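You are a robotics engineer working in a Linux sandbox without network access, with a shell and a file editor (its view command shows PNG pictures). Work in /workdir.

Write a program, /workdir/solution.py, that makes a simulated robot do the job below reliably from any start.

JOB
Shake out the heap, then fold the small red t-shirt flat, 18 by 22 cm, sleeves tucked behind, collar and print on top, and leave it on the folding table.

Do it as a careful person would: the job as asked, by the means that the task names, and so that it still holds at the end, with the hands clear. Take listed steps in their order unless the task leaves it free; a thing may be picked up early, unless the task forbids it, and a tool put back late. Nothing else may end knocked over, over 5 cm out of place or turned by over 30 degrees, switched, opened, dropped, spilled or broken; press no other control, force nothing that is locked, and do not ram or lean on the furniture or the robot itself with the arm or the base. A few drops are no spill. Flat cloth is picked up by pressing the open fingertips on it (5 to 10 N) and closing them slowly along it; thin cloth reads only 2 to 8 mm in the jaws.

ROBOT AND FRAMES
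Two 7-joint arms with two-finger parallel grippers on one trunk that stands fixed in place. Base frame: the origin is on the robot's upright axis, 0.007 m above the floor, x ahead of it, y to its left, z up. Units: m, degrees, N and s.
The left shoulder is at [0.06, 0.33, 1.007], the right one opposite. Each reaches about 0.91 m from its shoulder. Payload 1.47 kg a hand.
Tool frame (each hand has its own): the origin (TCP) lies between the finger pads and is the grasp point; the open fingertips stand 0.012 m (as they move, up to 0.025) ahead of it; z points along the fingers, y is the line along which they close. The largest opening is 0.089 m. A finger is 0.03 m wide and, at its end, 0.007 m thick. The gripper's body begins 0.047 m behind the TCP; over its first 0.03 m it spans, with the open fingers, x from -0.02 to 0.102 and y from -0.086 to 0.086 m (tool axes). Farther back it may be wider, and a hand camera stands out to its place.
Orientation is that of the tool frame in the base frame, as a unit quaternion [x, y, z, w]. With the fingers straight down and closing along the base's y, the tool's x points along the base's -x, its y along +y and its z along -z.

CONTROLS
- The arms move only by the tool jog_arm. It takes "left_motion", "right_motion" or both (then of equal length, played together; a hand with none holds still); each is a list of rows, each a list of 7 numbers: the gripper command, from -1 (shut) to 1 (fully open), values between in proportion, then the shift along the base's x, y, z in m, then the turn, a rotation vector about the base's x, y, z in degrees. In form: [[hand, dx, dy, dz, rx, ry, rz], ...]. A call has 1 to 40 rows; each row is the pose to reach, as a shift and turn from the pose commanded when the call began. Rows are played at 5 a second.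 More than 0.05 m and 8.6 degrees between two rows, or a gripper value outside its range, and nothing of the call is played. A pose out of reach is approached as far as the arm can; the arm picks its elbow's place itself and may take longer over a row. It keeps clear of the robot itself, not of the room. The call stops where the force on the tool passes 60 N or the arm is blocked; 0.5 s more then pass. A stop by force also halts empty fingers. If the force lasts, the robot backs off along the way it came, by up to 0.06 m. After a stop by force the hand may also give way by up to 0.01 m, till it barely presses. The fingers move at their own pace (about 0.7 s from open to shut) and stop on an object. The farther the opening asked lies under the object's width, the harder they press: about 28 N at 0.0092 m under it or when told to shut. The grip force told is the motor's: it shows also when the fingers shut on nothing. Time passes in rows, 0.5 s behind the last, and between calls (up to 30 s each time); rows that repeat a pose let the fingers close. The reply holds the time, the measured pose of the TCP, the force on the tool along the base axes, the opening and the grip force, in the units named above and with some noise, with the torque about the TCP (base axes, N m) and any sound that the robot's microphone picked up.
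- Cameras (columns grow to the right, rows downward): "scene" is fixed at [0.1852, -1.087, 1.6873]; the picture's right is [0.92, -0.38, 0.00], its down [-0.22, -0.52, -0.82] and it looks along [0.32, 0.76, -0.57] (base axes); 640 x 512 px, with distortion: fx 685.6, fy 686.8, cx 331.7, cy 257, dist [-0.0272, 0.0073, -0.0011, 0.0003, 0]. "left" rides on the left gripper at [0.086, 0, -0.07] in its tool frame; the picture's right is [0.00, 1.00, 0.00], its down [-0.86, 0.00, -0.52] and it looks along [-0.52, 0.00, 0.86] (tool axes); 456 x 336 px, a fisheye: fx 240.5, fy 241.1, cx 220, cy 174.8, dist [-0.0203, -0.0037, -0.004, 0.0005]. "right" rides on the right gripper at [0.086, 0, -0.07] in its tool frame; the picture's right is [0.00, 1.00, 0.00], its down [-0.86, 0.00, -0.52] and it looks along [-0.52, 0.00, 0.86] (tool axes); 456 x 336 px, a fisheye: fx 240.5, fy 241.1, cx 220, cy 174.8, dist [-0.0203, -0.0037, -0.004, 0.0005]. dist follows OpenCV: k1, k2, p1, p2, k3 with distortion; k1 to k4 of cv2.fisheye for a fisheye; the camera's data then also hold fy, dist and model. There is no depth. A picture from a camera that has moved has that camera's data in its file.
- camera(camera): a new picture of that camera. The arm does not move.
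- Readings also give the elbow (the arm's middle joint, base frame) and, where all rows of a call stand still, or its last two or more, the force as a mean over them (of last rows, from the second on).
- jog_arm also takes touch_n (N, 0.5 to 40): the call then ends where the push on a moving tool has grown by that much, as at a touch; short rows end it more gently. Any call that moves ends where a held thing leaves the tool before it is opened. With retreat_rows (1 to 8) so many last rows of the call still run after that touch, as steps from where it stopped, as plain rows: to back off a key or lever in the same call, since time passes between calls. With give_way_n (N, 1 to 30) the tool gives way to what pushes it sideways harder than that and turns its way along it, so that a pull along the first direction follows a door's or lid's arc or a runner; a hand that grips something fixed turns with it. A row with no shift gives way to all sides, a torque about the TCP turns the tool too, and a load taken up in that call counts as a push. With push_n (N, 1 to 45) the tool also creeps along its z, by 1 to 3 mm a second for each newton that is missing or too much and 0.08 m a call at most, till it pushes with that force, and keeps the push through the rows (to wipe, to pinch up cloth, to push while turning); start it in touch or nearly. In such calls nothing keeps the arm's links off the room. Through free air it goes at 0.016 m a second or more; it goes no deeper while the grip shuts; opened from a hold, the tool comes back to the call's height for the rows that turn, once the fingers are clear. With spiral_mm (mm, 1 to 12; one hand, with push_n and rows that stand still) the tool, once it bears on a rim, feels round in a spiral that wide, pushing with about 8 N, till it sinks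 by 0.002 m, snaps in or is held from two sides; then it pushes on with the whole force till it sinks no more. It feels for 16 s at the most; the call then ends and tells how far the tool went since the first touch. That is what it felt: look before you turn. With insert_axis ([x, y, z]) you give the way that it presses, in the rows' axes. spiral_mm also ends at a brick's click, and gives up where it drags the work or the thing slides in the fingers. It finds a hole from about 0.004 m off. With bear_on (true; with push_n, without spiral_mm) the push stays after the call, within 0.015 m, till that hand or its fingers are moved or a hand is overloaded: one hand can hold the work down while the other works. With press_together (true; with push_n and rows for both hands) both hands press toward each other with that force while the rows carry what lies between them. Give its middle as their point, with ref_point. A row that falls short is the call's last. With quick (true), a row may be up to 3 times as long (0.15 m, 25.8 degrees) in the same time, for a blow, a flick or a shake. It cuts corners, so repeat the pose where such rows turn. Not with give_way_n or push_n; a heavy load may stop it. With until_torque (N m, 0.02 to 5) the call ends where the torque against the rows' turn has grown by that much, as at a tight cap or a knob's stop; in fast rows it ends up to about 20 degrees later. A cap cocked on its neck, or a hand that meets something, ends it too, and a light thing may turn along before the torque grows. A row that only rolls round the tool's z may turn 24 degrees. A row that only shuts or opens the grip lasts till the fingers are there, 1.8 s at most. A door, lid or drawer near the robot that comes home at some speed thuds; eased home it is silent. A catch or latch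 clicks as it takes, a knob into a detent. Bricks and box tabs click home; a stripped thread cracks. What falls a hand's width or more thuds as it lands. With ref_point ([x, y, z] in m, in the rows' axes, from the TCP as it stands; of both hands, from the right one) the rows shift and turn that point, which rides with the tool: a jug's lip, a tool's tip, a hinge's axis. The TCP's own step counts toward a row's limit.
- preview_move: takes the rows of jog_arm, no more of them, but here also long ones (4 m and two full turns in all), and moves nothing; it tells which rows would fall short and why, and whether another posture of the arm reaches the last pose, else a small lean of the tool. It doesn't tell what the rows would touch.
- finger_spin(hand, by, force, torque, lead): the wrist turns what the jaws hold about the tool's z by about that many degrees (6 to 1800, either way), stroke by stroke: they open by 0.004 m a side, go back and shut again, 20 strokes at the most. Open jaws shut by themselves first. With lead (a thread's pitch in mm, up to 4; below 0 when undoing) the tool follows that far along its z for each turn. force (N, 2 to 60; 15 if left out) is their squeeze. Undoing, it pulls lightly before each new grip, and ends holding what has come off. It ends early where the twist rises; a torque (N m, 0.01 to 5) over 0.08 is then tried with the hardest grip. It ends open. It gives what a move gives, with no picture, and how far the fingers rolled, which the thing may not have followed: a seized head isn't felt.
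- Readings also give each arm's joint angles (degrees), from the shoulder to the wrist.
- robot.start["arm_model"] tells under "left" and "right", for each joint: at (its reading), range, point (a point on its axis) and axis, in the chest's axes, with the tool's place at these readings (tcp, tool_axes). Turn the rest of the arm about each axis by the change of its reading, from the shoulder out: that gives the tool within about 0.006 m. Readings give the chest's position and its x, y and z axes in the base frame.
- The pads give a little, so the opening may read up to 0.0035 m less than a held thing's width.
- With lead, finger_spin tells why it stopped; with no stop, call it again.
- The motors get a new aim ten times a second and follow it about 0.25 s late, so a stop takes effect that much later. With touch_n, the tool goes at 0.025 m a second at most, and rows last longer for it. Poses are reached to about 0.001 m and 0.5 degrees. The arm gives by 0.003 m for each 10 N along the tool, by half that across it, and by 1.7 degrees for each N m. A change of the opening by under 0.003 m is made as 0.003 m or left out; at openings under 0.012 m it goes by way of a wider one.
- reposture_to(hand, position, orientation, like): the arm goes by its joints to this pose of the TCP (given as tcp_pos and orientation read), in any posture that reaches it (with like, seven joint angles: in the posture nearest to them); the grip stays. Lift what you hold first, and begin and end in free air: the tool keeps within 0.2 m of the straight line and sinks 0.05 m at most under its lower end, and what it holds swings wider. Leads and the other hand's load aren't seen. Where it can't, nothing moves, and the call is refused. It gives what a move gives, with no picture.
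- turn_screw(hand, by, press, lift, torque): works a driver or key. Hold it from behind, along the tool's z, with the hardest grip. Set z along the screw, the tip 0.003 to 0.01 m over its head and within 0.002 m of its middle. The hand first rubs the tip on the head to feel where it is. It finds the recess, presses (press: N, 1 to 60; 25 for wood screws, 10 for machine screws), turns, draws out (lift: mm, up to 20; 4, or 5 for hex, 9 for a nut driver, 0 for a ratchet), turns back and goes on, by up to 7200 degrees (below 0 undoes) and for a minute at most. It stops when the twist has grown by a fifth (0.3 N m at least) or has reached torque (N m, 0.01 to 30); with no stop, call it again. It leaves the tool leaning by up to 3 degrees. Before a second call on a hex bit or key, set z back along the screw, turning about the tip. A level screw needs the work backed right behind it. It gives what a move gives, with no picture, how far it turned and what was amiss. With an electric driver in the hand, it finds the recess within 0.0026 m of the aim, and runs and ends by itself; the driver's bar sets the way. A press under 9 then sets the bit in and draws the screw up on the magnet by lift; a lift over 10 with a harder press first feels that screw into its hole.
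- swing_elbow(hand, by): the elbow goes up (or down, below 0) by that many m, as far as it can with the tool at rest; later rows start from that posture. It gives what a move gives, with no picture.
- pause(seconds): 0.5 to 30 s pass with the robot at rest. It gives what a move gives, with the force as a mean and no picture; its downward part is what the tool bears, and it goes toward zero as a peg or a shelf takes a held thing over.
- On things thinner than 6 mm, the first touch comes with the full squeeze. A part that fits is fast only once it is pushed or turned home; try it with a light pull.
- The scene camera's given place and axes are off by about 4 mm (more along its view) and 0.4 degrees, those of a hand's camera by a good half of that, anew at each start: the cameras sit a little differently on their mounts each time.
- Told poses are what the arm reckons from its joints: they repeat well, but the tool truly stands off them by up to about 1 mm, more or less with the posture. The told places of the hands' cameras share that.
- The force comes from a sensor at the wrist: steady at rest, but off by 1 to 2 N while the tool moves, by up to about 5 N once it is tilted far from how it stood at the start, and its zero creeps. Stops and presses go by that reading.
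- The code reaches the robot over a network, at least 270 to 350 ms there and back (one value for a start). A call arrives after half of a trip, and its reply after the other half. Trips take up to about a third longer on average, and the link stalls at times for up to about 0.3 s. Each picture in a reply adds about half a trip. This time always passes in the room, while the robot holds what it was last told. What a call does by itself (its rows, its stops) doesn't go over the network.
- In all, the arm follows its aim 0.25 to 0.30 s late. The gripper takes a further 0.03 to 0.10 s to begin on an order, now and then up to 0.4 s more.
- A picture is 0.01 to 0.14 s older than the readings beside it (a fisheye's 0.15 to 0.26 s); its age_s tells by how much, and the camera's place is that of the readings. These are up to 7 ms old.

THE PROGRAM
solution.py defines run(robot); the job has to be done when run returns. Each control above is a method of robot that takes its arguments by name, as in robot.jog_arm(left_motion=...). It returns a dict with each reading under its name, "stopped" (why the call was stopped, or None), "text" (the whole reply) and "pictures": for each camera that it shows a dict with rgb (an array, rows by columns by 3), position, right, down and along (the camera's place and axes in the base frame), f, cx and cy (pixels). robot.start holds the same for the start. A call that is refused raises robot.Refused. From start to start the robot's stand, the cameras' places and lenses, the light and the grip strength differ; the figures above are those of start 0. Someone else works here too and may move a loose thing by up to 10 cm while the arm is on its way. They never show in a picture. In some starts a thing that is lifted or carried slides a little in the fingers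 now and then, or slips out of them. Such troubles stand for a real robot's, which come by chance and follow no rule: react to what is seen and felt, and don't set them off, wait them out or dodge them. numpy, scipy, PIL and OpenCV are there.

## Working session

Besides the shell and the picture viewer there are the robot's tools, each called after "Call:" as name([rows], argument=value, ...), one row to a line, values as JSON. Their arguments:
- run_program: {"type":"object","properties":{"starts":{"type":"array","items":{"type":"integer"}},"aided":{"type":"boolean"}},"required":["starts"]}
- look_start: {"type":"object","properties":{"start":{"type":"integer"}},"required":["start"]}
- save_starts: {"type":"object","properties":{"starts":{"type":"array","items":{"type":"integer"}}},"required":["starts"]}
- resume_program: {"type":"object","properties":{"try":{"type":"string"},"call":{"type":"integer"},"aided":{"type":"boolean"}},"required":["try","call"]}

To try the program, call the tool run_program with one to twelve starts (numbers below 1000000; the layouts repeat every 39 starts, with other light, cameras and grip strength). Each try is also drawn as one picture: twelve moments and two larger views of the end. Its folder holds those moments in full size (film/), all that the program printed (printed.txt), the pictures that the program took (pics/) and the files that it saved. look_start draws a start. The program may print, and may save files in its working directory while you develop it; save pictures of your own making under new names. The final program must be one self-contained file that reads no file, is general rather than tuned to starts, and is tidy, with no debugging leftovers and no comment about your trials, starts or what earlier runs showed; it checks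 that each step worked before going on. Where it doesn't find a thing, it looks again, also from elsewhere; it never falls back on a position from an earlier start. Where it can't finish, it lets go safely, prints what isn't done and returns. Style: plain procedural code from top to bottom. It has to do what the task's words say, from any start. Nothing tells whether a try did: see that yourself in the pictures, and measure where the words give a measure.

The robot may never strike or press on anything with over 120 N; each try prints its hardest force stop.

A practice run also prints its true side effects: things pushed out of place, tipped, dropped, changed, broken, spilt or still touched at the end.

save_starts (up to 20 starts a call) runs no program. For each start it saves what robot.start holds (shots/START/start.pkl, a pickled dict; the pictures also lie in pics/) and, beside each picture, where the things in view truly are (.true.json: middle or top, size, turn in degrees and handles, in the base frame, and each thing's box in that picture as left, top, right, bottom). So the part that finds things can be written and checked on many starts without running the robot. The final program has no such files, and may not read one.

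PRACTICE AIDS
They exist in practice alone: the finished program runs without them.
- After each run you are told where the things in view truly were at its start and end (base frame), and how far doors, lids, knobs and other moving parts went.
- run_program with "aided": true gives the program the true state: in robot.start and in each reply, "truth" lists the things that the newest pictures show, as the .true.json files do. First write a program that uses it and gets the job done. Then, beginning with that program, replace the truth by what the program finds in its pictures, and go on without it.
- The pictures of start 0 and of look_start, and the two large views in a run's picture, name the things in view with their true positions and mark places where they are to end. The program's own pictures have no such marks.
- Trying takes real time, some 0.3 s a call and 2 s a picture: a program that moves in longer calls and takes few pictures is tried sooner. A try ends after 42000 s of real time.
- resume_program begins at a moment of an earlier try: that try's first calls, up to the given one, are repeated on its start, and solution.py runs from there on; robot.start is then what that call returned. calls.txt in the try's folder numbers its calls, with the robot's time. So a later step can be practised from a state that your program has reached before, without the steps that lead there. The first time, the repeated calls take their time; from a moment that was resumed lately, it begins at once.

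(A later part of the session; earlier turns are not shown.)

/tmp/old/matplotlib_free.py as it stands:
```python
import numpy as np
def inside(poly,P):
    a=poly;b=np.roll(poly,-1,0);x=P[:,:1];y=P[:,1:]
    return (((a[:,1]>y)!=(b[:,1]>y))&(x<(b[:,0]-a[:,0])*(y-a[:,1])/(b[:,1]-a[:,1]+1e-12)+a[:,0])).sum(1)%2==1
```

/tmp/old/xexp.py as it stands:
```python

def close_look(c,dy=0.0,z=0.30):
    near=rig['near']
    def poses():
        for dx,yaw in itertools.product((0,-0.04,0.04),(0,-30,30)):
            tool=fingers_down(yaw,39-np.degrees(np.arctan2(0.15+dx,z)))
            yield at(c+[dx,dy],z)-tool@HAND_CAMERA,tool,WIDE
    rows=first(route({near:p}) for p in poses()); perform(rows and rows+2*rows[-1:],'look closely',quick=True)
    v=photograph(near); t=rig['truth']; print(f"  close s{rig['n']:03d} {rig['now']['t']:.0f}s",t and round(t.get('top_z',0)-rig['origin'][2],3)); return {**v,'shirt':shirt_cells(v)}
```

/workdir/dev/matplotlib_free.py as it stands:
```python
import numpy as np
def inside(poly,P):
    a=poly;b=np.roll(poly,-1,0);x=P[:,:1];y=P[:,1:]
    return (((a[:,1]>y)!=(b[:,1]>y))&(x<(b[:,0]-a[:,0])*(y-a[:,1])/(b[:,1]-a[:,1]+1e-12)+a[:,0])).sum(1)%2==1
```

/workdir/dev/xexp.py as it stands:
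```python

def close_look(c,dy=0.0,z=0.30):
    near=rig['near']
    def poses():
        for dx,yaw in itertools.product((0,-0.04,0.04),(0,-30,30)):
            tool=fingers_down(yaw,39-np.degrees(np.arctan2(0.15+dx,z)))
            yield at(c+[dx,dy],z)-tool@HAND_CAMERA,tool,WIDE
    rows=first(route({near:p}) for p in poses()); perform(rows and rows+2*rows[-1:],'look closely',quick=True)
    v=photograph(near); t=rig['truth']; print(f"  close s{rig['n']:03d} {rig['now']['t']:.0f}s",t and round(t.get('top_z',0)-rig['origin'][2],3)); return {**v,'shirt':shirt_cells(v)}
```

```bash
cd /workdir/dev && sed -n 470,1070p /tmp/x.py | head -c 29900
```

```text
    return ndimage.binary_fill_holes(morph(morph(cloth, cv2.MORPH_CLOSE, 0.004), cv2.MORPH_OPEN, 0.004))


def shirt_cells(view):
    """The largest patch of red cloth on the table."""
    labels, count = ndimage.label(cloth_cells(view))
    return labels == 1 + np.bincount(labels[ON_TABLE], minlength=count + 2)[1:].argmax()


def outline(mask):
    """The mask's rim in table coordinates, anticlockwise, a point every 4 mm."""
    rim = max(cv2.findContours(mask.astype(np.uint8), cv2.RETR_EXTERNAL, cv2.CHAIN_APPROX_NONE)[0], key=len)[:, 0]
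    rim = ndimage.gaussian_filter1d(MAP[rim[:, 1], rim[:, 0]], 1.0, axis=0, mode="wrap")
    return evenly(rim, 0.004)


def evenly(polygon, step):
    closed = np.vstack([polygon, polygon[:1]])
    length = np.concatenate([[0], np.cumsum(np.linalg.norm(np.diff(closed, axis=0), axis=1))])
    stations = np.arange(0, length[-1], step)
    return np.column_stack([np.interp(stations, length, values) for values in closed.T])


def corners_of(mask):
    """Convex corners of a mask: (point, inward direction, turn in degrees)."""
    rim = outline(mask)
    behind, ahead = unit(rim - np.roll(rim, 7, 0)), unit(np.roll(rim, -7, 0) - rim)
    bend = wrap(bearing(ahead.T) - bearing(behind.T))
    peaks = np.flatnonzero((bend == ndimage.maximum_filter1d(bend, 13, mode="wrap")) & (bend > 25))
    return [(rim[i], unit(ahead[i] - behind[i]), bend[i]) for i in peaks]


def cell_of(points):
    index = np.round((np.asarray(points) - MAP[0, 0]) / CELL).astype(int)
    return np.clip(index[..., 0], 0, len(MAP_X) - 1), np.clip(index[..., 1], 0, len(MAP_Y) - 1)


def local_shift(earlier, view, point):
    """How far the cloth round a point lies off its place in an earlier view, and the share that still differs."""
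    mask, now = earlier["shirt"], cloth_cells(view)
    distance = np.linalg.norm(MAP - point, axis=-1)
    near = view["seen"] & earlier["seen"] & (distance < 0.06)
    if near.sum() < 500:
        return np.zeros(2), 0.0
    weight = np.exp(-(distance[near] / 0.035) ** 2)
    shifts = np.array(list(itertools.product(np.arange(-0.024, 0.025, CELL), repeat=2)))
    wrong = (mask[cell_of(MAP[near] - shifts[:, None])] != now[near]) @ weight / weight.sum()
    best = np.argmin(wrong + np.linalg.norm(shifts, axis=1))
    return shifts[best], wrong[best]


def tip_shift(view, point):
    """The way from a point to the corner of cloth that was dragged off it, and 1 if there is none, else 0."""
    labels, inside = ndimage.label(cloth_cells(view))[0], morph(view["seen"], cv2.MORPH_ERODE, 0.012)
    tips = [(1000 * np.linalg.norm(corner - point) - bend, corner + 0.011 * inward - point)
            for label in np.flatnonzero(np.bincount(labels[ON_TABLE]) > 150)[1:]
            for corner, inward, bend in corners_of(labels == label)
            if inside[cell_of(corner)] and np.linalg.norm(corner - point) < 0.08]
    return (min(tips, key=lambda tip: tip[0])[1], 0) if tips else (np.zeros(2), 1)


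def area_of(mask):
    return mask.sum() * CELL ** 2


# ---------------------------------------------------------------- finding the table

TABLE_EDGES = ((180, FRONT), (-90, RIGHT), (90, LEFT))  # the way each faces, and where it is


def level_view(picture, middle, half, z):
    """A square of the base frame's level plane at height z: its points, their tones, and which are in view."""
    steps = np.arange(-half, half, 2 * CELL)
    points = np.stack(np.meshgrid(middle[0] + steps, middle[1] + steps, indexing="ij"), -1)
    rgb, seen = sample(picture, np.dstack([points, np.full(points.shape[:2], z)]))
    return points, np.log(cv2.GaussianBlur(rgb.astype(np.float32), (0, 0), 0.8) + 6), seen


def heap_place(pictures, z):
    """Where the cameras agree on red cloth, in the base frame; None if they see none."""
    votes = 0
    for picture in pictures:
        points, tone, seen = level_view(picture, (0.6, 0.0), 0.5, z)
        pixels = np.log(picture["rgb"].reshape(-1, 3) + 6.0)
        tone -= np.median(pixels[pixels[:, 1] >= np.percentile(pixels[:, 1], 70)], axis=0)
        red, yellow = tone[..., 0] - tone[..., 1], tone[..., 1] - tone[..., 2]
        votes = votes + cv2.GaussianBlur((seen & (red > 0.58) & (red > yellow + 0.1)).astype(np.float32), (0, 0), 15)
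    return points.reshape(-1, 2)[votes.argmax()] if votes.max() > 0.4 else None


def top_rim(picture, heap, z):
    """The rim of the plain surface round the heap: rays to it per metre of drop, and its outward normals."""
    points, tone, seen = level_view(picture, heap, 0.7, z)
    slope = np.sqrt(np.mean(np.square(np.gradient(tone, axis=(0, 1))).sum(0), axis=-1))
    plain = morph(seen & (slope < 0.02), cv2.MORPH_OPEN, 0.006)
    close = plain & (np.linalg.norm(points - heap, axis=-1) < 0.3)
    if close.sum() < 300:
        return np.empty((0, 2)), np.empty((0, 2))
    labels = ndimage.label(plain)[0]
    light = close & (tone[..., 1] > np.percentile(tone[close][:, 1], 80) - 0.3)
    off = tone - np.median(tone[light], axis=0)
    alike = close & (np.abs(off[..., 1]) < 0.15) & (np.ptp(off, axis=-1) < 0.06)
    top = np.isin(labels, np.flatnonzero(np.bincount(labels[alike]) > 150))
    uphill = np.stack(np.gradient(cv2.GaussianBlur(top.astype(np.float32), (0, 0), 3)), -1)
    rim = top & ~ndimage.binary_erosion(top) & morph(seen, cv2.MORPH_ERODE, 0.01)
    rim[[0, -1]] = rim[:, [0, -1]] = False
    normals, steps = -unit(uphill[rim]), np.arange(0, 4.1, 0.25)
    probes = np.argwhere(rim)[:, None] + steps[:, None] * normals[:, None]
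    weights = ndimage.map_coordinates(slope, probes.T, order=1).T ** 4 + 1e-12
    edge = points[rim] + 2 * CELL * normals * (weights @ steps / weights.sum(1))[:, None]
    return (edge - picture["position"][:2]) / (picture["position"][2] - z), normals


def edge_votes(pictures, rims, heap, yaw, heights, edges, span):
    """For each height: the support for these edges of a table turned by `yaw`, and where they put the heap on it."""
    bins, votes = np.arange(*span, 0.004), 0
    for (picture, (rays, normals)), (facing, place) in itertools.product(zip(pictures, rims), edges):
        way, eye = heading(yaw + facing), picture["position"]
        distances = (eye[:2] - heap) @ way + np.outer(eye[2] - heights, rays[normals @ way > 0.97] @ way)
        counts = [np.histogram(row, bins)[0] for row in place - np.sign(place) * distances]
        votes = votes + np.sqrt(ndimage.gaussian_filter1d(np.square(counts, dtype=float), 2.0, axis=1)) ** 0.7
    return votes.max(1), bins[votes.argmax(1)] + 0.002


def locate_table(pictures, heights, edges):
    """The table's turn and origin from its front edge and its ends, as the cameras see them; None if unclear."""
    heap = heap_place(pictures, heights.mean() + 0.03)
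    if heap is None:
        return None
    rims, guesses = [top_rim(picture, heap, heights.mean()) for picture in pictures], []
    for yaw in range(-80, 81):
        front, ends = [edge_votes(pictures, rims, heap, yaw, heights, some, span)
                       for some, span in ((edges[:1], (-0.23, 0.15)), (edges[1:], (-0.27, 0.3)))]
        guesses += [(votes, yaw, *rest) for votes, *rest in zip(front[0] * ends[0], front[1], ends[1], heights)]
    guess = np.array(max(guesses)[1:])
    for slack in (0.015, 0.008, 0.005, 0.005):
        slopes, misses, weights, support = [], [], [], np.zeros(2)
        for (picture, (rays, normals)), (facing, place) in itertools.product(zip(pictures, rims), edges):
            way, eye = heading(guess[0] + facing), picture["position"]
            rays, coarse = rays[normals @ way > 0.95], 1 if picture.get("model") == "fisheye" else 2.5
            points = eye[:2] + rays * (eye[2] - guess[3]) - heap
            miss = points @ way + guess[1:3] @ heading(facing) - abs(place)
            weight = np.exp(-(miss / slack / coarse) ** 2 / 2)
            slopes += [np.column_stack([-np.radians(points @ across(way)), np.tile(-heading(facing), (len(rays), 1)),
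                                        rays @ way * (len(heights) > 1)])]
            misses, weights = misses + [miss], weights + [weight / (weight.sum() + 30) / coarse ** 2]
            support += np.abs(heading(facing)) * weights[-1].sum()
        slopes = np.vstack(slopes)
        weighted = slopes.T * np.concatenate(weights)
        guess += np.linalg.solve(weighted @ slopes + 1e-9 * np.eye(4), weighted @ np.concatenate(misses))
    return (guess[0], at(heap - spun(guess[1:3], guess[0]), guess[3])) if support.min() > 0.1 else None


# ---------------------------------------------------------------- recognising the shirt

# The shirt's cut as it lies face down: x from the hem to the collar, y to the wearer's left.
LENGTH = 0.42
WIDTH, HEIGHT = 0.18, 0.22
HALF_CUT = {"hem": (0.0, 0.155), "armpit": (0.247, 0.152), "cuff": (0.233, 0.196), "sleeve": (0.315, 0.246),
            "shoulder": (0.378, 0.15), "collar": (LENGTH, 0.048), "neck": (0.404, 0.026)}
CUT = np.vstack([np.array(list(HALF_CUT.values())) * [1, -1], list(HALF_CUT.values())[::-1]])
STRIP = np.array([(0, -1), (0.4, -1), (LENGTH, -0.53), (LENGTH, 0.53), (0.4, 1), (0, 1)]) * [1, WIDTH / 2]
PRINT_MIDDLE, PRINT_SIZE = np.array([0.287, 0.0]), np.array([0.115, 0.135])


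def normals_of(rim):
    return -across(unit(np.roll(rim, -2, 0) - np.roll(rim, 2, 0)).T).T


def pattern_of(polygon):
    rim = evenly(polygon, 0.004)
    return cKDTree(rim), normals_of(rim)


SPREAD = pattern_of(CUT)


def spun(points, degrees):
    return np.asarray(points) @ np.array([heading(degrees), heading(degrees + 90)])


def placed(lie, points):
    """Where points of the cut are on the table when the shirt lies so."""
    return lie["hem"] + lie["size"] * spun(points, lie["angle"])


def on_cut(lie, points):
    return spun(points - lie["hem"], -lie["angle"]) / lie["size"]


def cells_within(polygon):
    corners = np.round((polygon - MAP[0, 0]) / CELL).astype(np.int32)[:, ::-1]
    return cv2.fillPoly(np.zeros(MAP.shape[:2], np.uint8), [corners], 1) > 0


def print_cells(view):
    """Cells of the shirt that show the white lettering or the yellow car."""
    green, inner = view["tone"][..., 1], morph(view["shirt"], cv2.MORPH_ERODE, 0.006) & view["seen"]
    return inner & (green > 0.45 * np.median(green[view["shirt"]]))


def likely_lies(rim, weight, pattern, angles):
    """Placements of the cut that many stretches of a rim vote for."""
    normals, lies = normals_of(rim), []
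    for angle in angles:
        mine, its = np.nonzero(normals @ spun(pattern[1], angle).T > 0.95)
        cells = np.round((rim[mine] - spun(pattern[0].data[its] - [0.24, 0], angle)) / 0.005).astype(int)
        low = cells.min(0)
        votes = np.zeros(cells.max(0) - low + 1, np.float32)
        np.add.at(votes, tuple((cells - low).T), weight[mine])
        votes = cv2.GaussianBlur(votes, (0, 0), 1.3)
        middle = (np.unravel_index(votes.argmax(), votes.shape) + low) * 0.005
        lies.append((votes.max(), {"hem": middle - 0.24 * heading(angle), "angle": angle, "size": 1.0}))
    return [lie for _, lie in sorted(lies, key=lambda option: -option[0])[:36]]


def agreement(lie, rim, pattern, slack):
    """For each rim point: how well it lies on the cut's rim, how far outside that it is, and the normal there."""
    points = on_cut(lie, rim)
    nearest = pattern[0].query(points)[1]
    offset, normals = points - pattern[0].data[nearest], pattern[1][nearest]
    aligned = np.clip(((normals_of(points) * normals).sum(1) - 0.75) / 0.2, 0, 1)
    return aligned * np.exp(-(offset ** 2).sum(1) / (2 * slack ** 2)), (offset * normals).sum(1), normals


def refined(lie, rim, weight, pattern):
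    """The lie shifted, turned and sized to fit the rim closely."""
    for slack in (0.012, 0.01, 0.008, 0.006, 0.006):
        match, outside, normals = agreement(lie, rim, pattern, slack)
        points = on_cut(lie, rim)
        slopes = np.column_stack([normals, (across(points.T).T * normals).sum(1), (points * normals).sum(1)])
        weighted = slopes.T * match * weight
        step = np.linalg.solve(weighted @ slopes + np.diag([0.3, 0.3, 0.02, 0.6]),
                               weighted @ outside + [0, 0, 0, 0.6 * (1 - lie["size"])])
        lie = {"hem": placed(lie, step[:2]), "angle": lie["angle"] + np.degrees(step[2]),
               "size": float(np.clip(lie["size"] + step[3], 0.93, 1.07))}
    return lie


def face_up_under_collar(view, lie):
    """Whether a shirt with its hem at the back lies face up. Its collar's end may have fallen back over it.

    That end then shows the lettering right at the fold if the rest lies face down, and else it covers the print."""
    points, green = on_cut(lie, MAP), view["tone"][..., 1]
    end = np.mean([points[view["shirt"] & (abs(points[..., 1] - y) < 0.01), 0].max(initial=0) for y in (-0.07, 0.07)])
    pale = view["seen"] & (abs(points[..., 1]) < 0.045) & (green > 0.55 * np.median(green[view["shirt"]]))
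    at_fold, further_in = np.histogram(end - points[pale, 0], [0.006, 0.075, 0.16])[0]
    return further_in > 40 or at_fold < 20 and end < 0.32


def recognise(view, expected=None):
    """How the shirt's flat part lies: place, turn and size, which face is up, and how sure that is.

    `expected` is how it should lie after the last throw, if that is known."""
    rim = outline(view["shirt"])
    weight = np.interp(rim[:, 0], [FRONT + 0.03, FRONT + 0.07], [0.25, 1.0])
    printed, best = print_cells(view), None
    for lie in likely_lies(rim, weight, SPREAD, range(0, 360, 5)) + [expected] * bool(expected):
        lie = refined(lie, rim, weight, SPREAD)
        match = agreement(lie, rim, SPREAD, 0.007)[0]
        run = ndimage.uniform_filter1d(match, 25, mode="wrap")
        stray = view["shirt"] & ~morph(cells_within(placed(lie, CUT)), cv2.MORPH_DILATE, 0.012)
        zone = cells_within(placed(lie, PRINT_MIDDLE + 0.58 * PRINT_SIZE * [(1, 1), (-1, 1), (-1, -1), (1, -1)]))
        shown, astray = (printed & zone).sum() * CELL ** 2, (printed & ~zone).sum() * CELL ** 2
        score = 0.004 * (match * run) @ weight - 12 * stray.sum() * CELL ** 2 + 40 * shown - 20 * astray
        if expected:
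            off = np.linalg.norm(placed(lie, CUT) - placed(expected, CUT), axis=1).mean()
            score += np.interp(off, [0.05, 0.1, 0.25], [0.25, 0.1, -0.1])
        if best is None or score > best["score"]:
            best = {**lie, "score": score, "face_up": shown > 0.0002, "rim": rim, "match": match}
    if abs(wrap(best["angle"])) > 150:
        best["face_up"] = face_up_under_collar(view, best)
    return {**best, "sure": bool(best["score"] > 0.33 and area_of(view["shirt"]) > 0.062)}


def tracked(rim, expected, shape):
    """How the partly folded shirt lies, by the shape that its rim last had; None if little is left of that."""
    weight, pattern = np.ones(len(rim)), pattern_of(shape)
    guesses = [expected] + likely_lies(rim, weight, pattern, expected["angle"] + np.arange(-30, 31, 5))
    lies = [refined(lie, rim, weight, pattern) for lie in guesses]
    scores = [agreement(lie, rim, pattern, 0.012)[0].mean()
              - min(np.linalg.norm(placed(lie, STRIP) - placed(expected, STRIP), axis=1).mean(), 0.06) for lie in lies]
    return lies[np.argmax(scores)] if max(scores) > 0.33 else None


# ---------------------------------------------------------------- looking and pinching

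SAFELY_ON = np.array([FRONT, RIGHT]) + 0.016


class Hindered(Exception):
    """A step could not be carried out; the shirt has to be looked at again."""


class Spoilt(Hindered):
    """The fold came out wrong; the shirt has to be shaken out again."""


def perform(rows, what, **options):
    if not rows:
        raise Hindered("found no safe way to " + what)
    if play(rows, **options)["stopped"] and "touch_n" not in options:
        raise Hindered("was stopped trying to " + what)


def parking_poses(hand):
    toward = outward(hand, np.array([0.0, -0.1]))
    for aside, radius in itertools.product((30, 15, 0, -15), (0.32, 0.4)):
        point = at(shoulder(hand)[:2] + radius * heading(toward + SIDE[hand] * aside), 0.24)
        yield point, fingers_down(outward(hand, point)), WIDE


def lookout_poses(hand, nearest, y):
    """Poses from which the hand's camera sees the table from x = `nearest` on, past its own fingers."""
    for aside, x, z in itertools.product((0, 0.05, 0.1), np.arange(0.0, -0.3, -0.04), (0.66, 0.62, 0.56)):
        tool = fingers_down(0, 39 - np.degrees(np.arctan2(x - nearest, z)))
        point = np.array([x, y + SIDE[hand] * aside, z]) - tool @ HAND_CAMERA
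        if wrist_span(hand, point, tool) < WRIST_REACH - 0.005:
            yield point, tool, WIDE


def picture_by(camera):
    return rig["robot"].camera(camera=camera)["pictures"][camera]


def photograph(camera):
    return top_view(camera, picture_by(camera))


def view_from(nearest, y):
    """Raise the near hand over the table and take its picture. The far arm parks, unless it holds the shirt."""
    near, far = rig["near"], rig["far"]
    poses = {} if holds(far) else {far: list(parking_poses(far))}
    poses[near] = list(lookout_poses(near, nearest, y))
    rows = first(route(dict(zip(poses, some))) for some in itertools.product(*[each[:6] for each in poses.values()]))
    if rows:
        perform(rows + rows[-1:], "look at the table", quick=True)
    for hand, options in () if rows else poses.items():
        single = first(route({hand: pose}, detours=10) for pose in options)
        if single:
            perform(single + single[-1:], "look at the table", quick=True)
        elif not any(unwind(hand, point, tool) for point, tool, _ in options) and hand == near:
            raise Hindered("found no safe way to look at the table")
    view = photograph(near)
    for hand in poses:
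        if abs(rig["now"][hand + "_joint angles"][2]) > (12 if rig["setbacks"] or hand == far else 28):
            any(unwind(hand, point, tool) for point, tool, _ in parking_poses(hand))
    return view


def look(y):
    """The table from above with the shirt marked; a second picture fills in what the first one misses."""
    view = view_from(FRONT - 0.03, np.clip(y + (0, 0, 0.15, -0.1)[rig["setbacks"] % 4], -0.17, 0.1))
    shirt = shirt_cells(view)
    cut = morph(shirt, cv2.MORPH_DILATE, 0.004) & ~view["seen"] & ~UNDER_WARMER
    if holds(rig["far"]):
        cut &= np.linalg.norm(MAP - tcp_of(rig["far"])[:2], axis=-1) > 0.2
    if cut.sum() > 30:
        x, y = MAP[cut].mean(0)
        other = view_from(FRONT + (0.1 if x > 0.1 else -0.1), np.clip(y, -0.15, 0.12))
        view["tone"] = np.where(view["seen"][..., None], view["tone"], other["tone"])
        view["seen"] |= other["seen"]
        shirt = shirt_cells(view)
    if area_of(shirt) < 0.008:
        raise Hindered("could not find the shirt on the table")
    return {**view, "shirt": shirt}


def turn_camera_out(hand):
    """Roll the wrist to the middle of its range, which brings the camera to the far side of the hand."""
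    joints = posture()[hand]["joints"]
    halfway = turn(-0.45 * np.radians(joints[6]) * arm_pose(hand, joints)[3][6]) @ tool_of(hand)
    ways = ([((point + tcp_of(hand)) / 2 + 0.04 * UP, halfway, None), (point + 0.08 * UP, tool, None)]
            for point, tool, _ in parking_poses(hand))
    perform(first(plan({hand: way}, margin=0.03, **BRISK) for way in ways), "turn the hand", quick=True)


def feel_table(pictures):
    """Touch a bare place of the table with the near hand; gives the top's height in the base frame."""
    hand, cloth = rig["near"], np.any([cloth_cells(top_view(*picture)) for picture in pictures.items()], axis=0)
    places = sorted(itertools.product((0.0, 0.1), (-0.26, -0.15, 0.0)),
                    key=lambda place: (np.linalg.norm(MAP[cloth] - place, axis=1) < 0.15).sum())
    rows = first(route({hand: (at(place, 0.06), fingers_down(outward(hand, np.array(place))), grip_for(0.03))})
                 for place in places)
    perform(rows, "reach the table", quick=True)
    rows = plan({hand: [(at(tcp_of(hand), -0.005), None, None)]}, step=0.004, margin=-1)
    if not rows or not play(rows, touch_n=4)["stopped"]:
        raise Hindered("did not feel the table where it was seen")
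    height = rig["origin"][2] + tcp_of(hand)[2] - pinch_height(tool_of(hand)) + 0.0003 * force_of(hand)[2]
    let_go([hand])
    return height


def find_table():
    """Fix the table's frame: roughly from the first pictures, then its height by touch and its edges from above."""
    robot, pictures = rig["robot"], rig["start"]["pictures"]
    for _ in range(3):
        found = locate_table(list(pictures.values()), np.arange(0.76, 0.95, 0.01), TABLE_EDGES)
        if found:
            break
        back_and_up = [[WIDE, -0.02, 0, 0.04, 0, 0, 0]] * 2
        note(robot.jog_arm(left_motion=back_and_up, right_motion=back_and_up))
        pictures = {camera: picture_by(camera) for camera in pictures}
    else:
        raise Hindered("could not find the shirt and the table")
    set_frame(*found)
    rig["near"], rig["far"] = sorted(HANDS, key=lambda hand: np.linalg.norm(shoulder(hand)[:2] - [0, -0.05]))
    for hand in (rig["far"], rig["near"]):
        turn_camera_out(hand)
    height = feel_table(pictures)
    set_frame(rig["yaw"], at(rig["origin"], height))
    above = view_from(FRONT - 0.06, -0.07)["picture"]
    found = locate_table([above], np.array([height]), TABLE_EDGES[:2])
    if found and np.linalg.norm(found[1] - rig["origin"]) < 0.04:
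        set_frame(*found)


def pinch_height(tool):
    """Height of the TCP at which the shut fingertips touch the table."""
    return -0.0245 * tool[2, 2] + 0.015 * abs(tool[2, 0])


def pinch_tools(hand, spot):
    """(cost, tool axes) of the ways to set both fingertips on the table at a spot, best first."""
    options, point = [], at(spot["point"], 0.04)
    best_tilt = spot.get("tilt", 0) + 15 * (rig["setbacks"] % 3)
    for aside, tilt in itertools.product(range(0, 360, 15), (0, 15, 30, 42, 52, 60, -20, -35)):
        yaw, askew = spot["closing"] + 90 + aside, abs(wrap(2 * aside)) / 2
        twist = abs(wrap(yaw - outward(hand, spot["point"])))
        tool = fingers_down(yaw, tilt)
        if twist > 130 or not 0.17 < wrist_span(hand, point, tool) < WRIST_REACH - 0.01:
            continue
        balls = gripper_balls(point, tool, SHUT)
        forearm = balls[0] + np.outer([0.08, 0.16], [*-heading(outward(hand, balls[0])), 0.3, 0.1])
        if room_gap(np.vstack([balls, forearm])) > 0.02:
            cost = (0.22 + spot.get("squareness", 0) * askew) * askew + 0.7 * abs(abs(tilt) - best_tilt)
            options.append((cost + 0.003 * twist ** 2, tool))
    return sorted(options, key=lambda option: option[0])


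def descent(spots, tools, begin, margin):
    """Rows down to just over the spots. The tips of tilted fingers land ahead of the TCP, which stays back for that."""
    ways = {}
    for hand, tool in tools.items():
        ahead = max(0.0, 0.0225 * np.linalg.norm(tool[:2, 2]) + 0.015 * tool[2, 2])
        point, grip = spots[hand]["point"] - ahead * unit(tool[:2, 2]), grip_for(spots[hand]["opening"])
        ways[hand] = [(at(point, z), tool, grip, 2) for z in (0.085, pinch_height(tool) + 0.016)]
    return plan(ways, begin, margin=margin, **BRISK)


def pinch_postures(hand, spot):
    """(cost, the arm's state, its spheres) of the ways in which an arm can stand at a spot."""
    options, point = [], at(spot["point"], 0.035)
    for cost, tool in pinch_tools(hand, spot):
        joints = plain_posture(hand, point, tool)
        if joints is not None and room_gap(arm_balls(hand, joints)) > 0.01:
            options.append((cost, {"point": point, "tool": tool, "joints": joints, "grip": SHUT},
                            arm_balls(hand, joints)))
    return options


def approach(spots, goes_on, begin=None, tries=25, unlike=0.6):
    """Rows that bring each hand's camera over its spot, and the tool axes to pinch with.

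    `goes_on` plans, from the arms' state at the pinch, what is to follow; that has to be possible too.
    Tool axes are tried only if they are that much `unlike` those that have failed."""
    begin, failed = {**(begin or posture()), "spare": 1}, np.empty((0, len(spots), 3, 3))
    choices = itertools.product(*[pinch_postures(hand, spot) for hand, spot in spots.items()])
    for choice in sorted(choices, key=lambda choice: sum(option[0] for option in choice)):
        _, arms, balls = zip(*choice)
        tools = {hand: arm["tool"] for hand, arm in zip(spots, arms)}
        untried = np.any(np.linalg.norm(failed - list(tools.values()), axis=(2, 3)) > unlike, axis=1).all()
        if not untried or len(balls) == 2 and arms_gap(*balls) < 0.018:
            continue
        rows = goes_on({**begin, **dict(zip(spots, arms))}) and first(
            route({hand: (at(spots[hand]["point"] - (tool @ over)[:2], 0.125), tool, WIDE) for hand, tool in tools.items()},
                  begin, detours) for over, detours in ((0.8 * HAND_CAMERA, 0), ([0, 0, 0.04], 2)))
        down = rows and descent(spots, tools, rows[-1], 0.012)
        if down and goes_on(down[-1]):
            return rows, tools
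        blamed = [tools[hand] * (1 if hand in rig["at fault"] or len(tools) == 1 else np.nan) for hand in tools]
        failed = np.append(failed, [blamed], axis=0)
        if len(failed) >= tries:
            break
    return None


def holds(hand):
    return rig["grip"][hand] == SHUT and rig["now"][hand + "_gripper_width"] > 0.0008


def check_hold(hands):
    if not all(holds(hand) for hand in hands):
        raise Hindered("lost hold of the cloth")


def come_down(view, spots, way):
    """Check the spots from close above and lower the fingertips to them."""
    if not way:
        raise Hindered("found no safe way to reach the shirt")
    rows, tools = way
    perform(rows + 2 * rows[-1:], "reach the shirt", quick=True)
    tolerance = (0.3 if area_of(view["shirt"]) < 0.06 else 0.15) + 0.08 * rig["setbacks"]
    for hand, spot in spots.items():
        close = photograph(hand)
        shift, wrong = tip_shift(close, spot["point"]) if holds(rig["near"]) else local_shift(view, close, spot["point"])
        if wrong > tolerance:
            raise Hindered("found the shirt moved")
        spot["point"] = np.maximum(spot["point"] + shift, SAFELY_ON)
    perform(descent(spots, tools, posture(), 0.002), "come down on the shirt", quick=True)


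def pinch(view, spots, way):
    """Press the open fingertips on the spots and close them slowly along the cloth."""
    come_down(view, spots, way)
    closing = {hand: [(None, None, None, 5), (tcp_of(hand) + 0.001 * UP, None, SHUT, 5), (None, None, SHUT)]
               for hand in spots}
    perform(plan(closing, margin=-1), "pinch the cloth", push_n=8, insert_axis=[0, 0, -1])
    check_hold(spots)


def leaving_ways(hand, stroke):
    """Ways to open the fingers a little, stroke the freed edge flat and draw them up, best first."""
    point, tool, opened = tcp_of(hand), tool_of(hand), max(rig["grip"][hand], grip_for(0.028))
    homeward, ways = -at(heading(outward(hand, point)), 0), []
    styles = [(1, 0), (1, 15), (1, 30), (0.6, 20), (0.6, -10)] * bool(np.any(stroke)) + [(0, 0)]
    for (share, swing), (back, rise) in itertools.product(styles, ((0, 0.11), (0.06, 0.09), (-0.04, 0.05))):
        swung = turn(np.radians(-swing) * at(across(unit(stroke)), 0)) @ tool
        over = point + share * at(stroke, 0.01) + 0.02 * (tool - swung)[:, 2]
        ways.append([(point + 0.001 * UP, None, opened, 2), (over, swung, None, 2),
                     (over + back * homeward + rise * UP, None, None)])
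    return ways


def leaving_rows(hands, strokes=None):
    """Rows that release the cloth; `strokes` tells for each hand which way its edge has to fall."""
    ways = {hand: leaving_ways(hand, strokes[hand] if strokes else np.zeros(2)) for hand in hands}
    picks, state = sorted(itertools.product(*[range(len(some)) for some in ways.values()]), key=sum), posture()
    rows = first(plan({hand: ways[hand][i] for hand, i in zip(hands, pick)}, margin=0.0) for pick in picks)
    return rows or [{"moving": hands, **{hand: {**state[hand], "point": tcp_of(hand) + rise * UP, "grip": grip_for(0.03)}
                                         for hand in hands}} for rise in (0, 0, 0.02, 0.04)]


def let_go(hands, strokes=None):
    perform(leaving_rows(hands, strokes), "let go")


# ---------------------------------------------------------------- shaking out

HEM_CORNERS = np.multiply(HALF_CUT["hem"], [[1, 1], [1, -1]])
OUTWARD_STROKES = {hand: np.array([-0.025, 0.035 * SIDE[hand]]) for hand in HANDS}


def shake_rows(hands, begin, stroke):
    middle = np.mean([begin[hand]["point"] for hand in hands], axis=0)
    steps = [{hand: (middle + 0.96 * (begin[hand]["point"] - middle) - drop * UP, None, None) for hand in hands}
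             for drop in (stroke, 0, stroke, 0, 0)]
    return plan(together(*steps), begin, **FASTEST)


def shake(hands):
    """Jerk the hanging shirt up and down."""
    rows = first(shake_rows(hands, posture(), stroke) for stroke in (0.13, 0.08, 0.04, 0.0))
    perform(rows, "shake the shirt", quick=True)
    check_hold(hands)


def trail_rows(hand, begin):
    """Rows that hang the shirt from one hand, and rows that then draw it along the table toward the far arm."""
    held, side = begin[hand]["point"], SIDE[rig["far"]]
    lift = at(held[:2] - 0.03 * heading(outward(hand, held)), max(held[2], 0.15))
    for half, z, toward, x in itertools.product((0.23, 0.15), (0.54, 0.45), (side, -side), (-0.07, -0.1)):
        ys = np.array([0.03 - half, 0.11 - half, half]) * toward - 0.05
        poses = [(point, relaxed(hand, point), None) for point in np.column_stack([[x] * 3, ys, [z, z - 0.09, 0.045]])]
        up = plan({hand: [(lift, None, None, 2), poses[0]]}, begin, **BRISK)
        out = up and plan({hand: poses[1:]}, up[-1], **BRISK)
        if out and shake_r
```

```bash
cd /workdir/runs/033_start46; ls | head -20; ls | wc -l; ls pics | wc -l; ls pics | head; head -c 1500 calls.txt; echo; tail -n 5 calls.txt | cut -c1-400; df -h /workdir | tail -1; du -sh /workdir/runs
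```

```text
calls.txt
film
film.png
jogs.pk
log.txt
pics
printed.txt
s001_top_right.pkl
s002_top_right.pkl
s003_near_right.pkl
s004_top_right.pkl
s005_near_right.pkl
s006_top_right.pkl
s007_near_left.pkl
s008_near_right.pkl
s009_scene_scene.pkl
s010_near_left.pkl
s011_top_right.pkl
s012_near_right.pkl
s013_scene_scene.pkl
123
236
000_left.json
000_left.png
000_right.json
000_right.png
000_scene.json
000_scene.png
009_right.json
009_right.png
013_right.json
013_right.png
1 2.9 s jog_arm
2 6.1 s jog_arm
3 8.0 s jog_arm
4 11.0 s jog_arm
5 14.2 s jog_arm
6 16.4 s jog_arm
7 16.8 s camera
8 18.4 s reposture_to
9 20.6 s jog_arm
10 20.9 s camera
11 24.2 s jog_arm
12 24.6 s camera
13 26.6 s jog_arm
14 35.8 s jog_arm
15 38.1 s jog_arm
16 40.5 s jog_arm
17 43.2 s jog_arm
18 45.9 s jog_arm
19 48.4 s jog_arm
20 48.9 s camera
21 52.2 s jog_arm
22 52.6 s camera
23 54.5 s jog_arm
24 58.7 s jog_arm
25 61.0 s jog_arm
26 63.4 s jog_arm
27 66.8 s jog_arm
28 70.4 s jog_arm
29 72.7 s jog_arm
30 73.1 s camera
31 77.5 s jog_arm
32 77.9 s camera
33 78.6 s camera
34 80.7 s jog_arm
35 89.9 s jog_arm
36 93.0 s jog_arm
37 94.8 s jog_arm
38 97.0 s jog_arm
39 98.6 s jog_arm
40 99.8 s jog_arm
41 103.8 s jog_arm
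42 104.1 s camera
43 104.8 s camera
44 107.7 s jog_arm
45 110.1 s jog_arm
46 110.4 s camera
47 113.8 s jog_arm
48 114.1 s camera
49 116.1 s jog_arm
50 125.3 s jog_arm
51 128.4 s jog_arm
52 131.3 s jog_arm
53 134.1 s jog_arm
54 136.0 s jog_arm
55 137.4 s jog_arm
56 140.6 s jog_arm
57 141.0 s camera
58 141.5 s camera
59 145.3 s jog_arm
60 147.6 s jog_arm
61 148.0 s camera
62 151.2 s jog_arm
63 151.6 s camera
64 153.6 s jog_arm
65 158.9 s jog_arm
66 161.6 s jog_arm
67 163.8 s jog_arm
68 166.6 s jog_arm
69 170.2 s jog_arm
70 172.9 s jog_arm
71 173.2 s camera
72 177.6 s jog_arm
73 178.0 s camera
74 178.6 s camera
75 181.4 s jog_arm
76 190.1 s jog_arm
77 193.2 s jog_arm
78 195.2 s jog_arm
79 197.4 s jog_arm
80 199.1 s jog_arm
81 200.5 s jog_arm
82 203.9 s jog_arm
83 204.3
452 1171.0 s jog_arm
453 1173.5 s jog_arm
454 1175.8 s jog_arm
455 1178.3 s jog_arm
456 1178.8 s camera
/dev/vda        252G  9.0G   73G  11% /
6.9G	/workdir/runs
```

```bash
cd /workdir/dev; cat mk.py; cat harness*.py 2>/dev/null | head -120; cat strip.py
```

```text
import sys
from util import *
D={}
for i in range(39):
    R,o=true_frame(i); D[i]=(np.degrees(np.arctan2(R[1,0],R[0,0])).item(),o.tolist(),load(i)['left_tcp_pos'])
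src=''.join(open(f).read() for f in sorted(glob.glob('parts/[1-8]*.py')))
open('/workdir/solution.py','w').write(src+open('xdev.py').read()+open('xexp.py').read()+f"\nDEV={D!r}\n"+open(sys.argv[1]).read())
"""builds the clean solution.py from the parts"""
import glob,re,ast,sys
src=''.join(open(f).read() for f in sorted(glob.glob('parts/[1-8]*.py')))
lines=[l for l in src.split('\n') if not re.match(r'\s*(if strokes: )?log\(|\s*rig\["why"\] =',l)]
src='\n'.join(lines); tree=ast.parse(src)
assert '"why"' not in src and not re.search(r'(?<!np\.)\blog\(',src)
out=sys.argv[1] if len(sys.argv)>1 else '/workdir/solution.py'
open(out,'w').write(src)
names=[n.name for n in tree.body if isinstance(n,(ast.FunctionDef,ast.ClassDef))]+[x.id for n in tree.body if isinstance(n,ast.Assign) for t in n.targets for x in ast.walk(t) if isinstance(x,ast.Name)]
print('unused',[n for n in names if len(re.findall(r'\b'+n+r'\b',src))<2])
import builtins
for f in tree.body:
    if isinstance(f,ast.FunctionDef):
        st={x.id for x in ast.walk(f) if isinstance(x,ast.Name) and isinstance(x.ctx,ast.Store)}|{a.arg for a in ast.walk(f) if isinstance(a,ast.arg)}|{x.name for x in ast.walk(f) if isinstance(x,(ast.FunctionDef,ast.ExceptHandler)) and x is not f}
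        ld={x.id for x in ast.walk(f) if isinstance(x,ast.Name) and isinstance(x.ctx,ast.Load)}
        un=st-ld-{'_',None}; und=ld-st-set(names)-set(dir(builtins))-{'np','cv2','itertools','time','ndimage','cKDTree','Rotation'}
        if un or und: print(f.name,'unused',un,'undefined',und)
print(len(lines),'lines; long:',[i+1 for i,l in enumerate(lines) if len(l)>124])
```

```bash
cd /workdir/dev; cp -r parts parts_v15; python3 strip.py; cp ../solution.py clean_v15.py; export OMP_NUM_THREADS=1 OPENBLAS_NUM_THREADS=1; rm -rf /tmp/fake/w_start*; (timeout 280 python3 world.py 25 & timeout 280 python3 world.py 27; wait) 2>&1 | tail; for d in /tmp/fake/w_start*; do ls $d | head -3; cat $d/printed.txt 2>/dev/null | tail -3; done
```

```text
unused []
1876 lines; long: []
The shirt is shaken out and folded, and lies on the table with its collar and print on top.
The shirt is shaken out and folded, and lies on the table with its collar and print on top.
```

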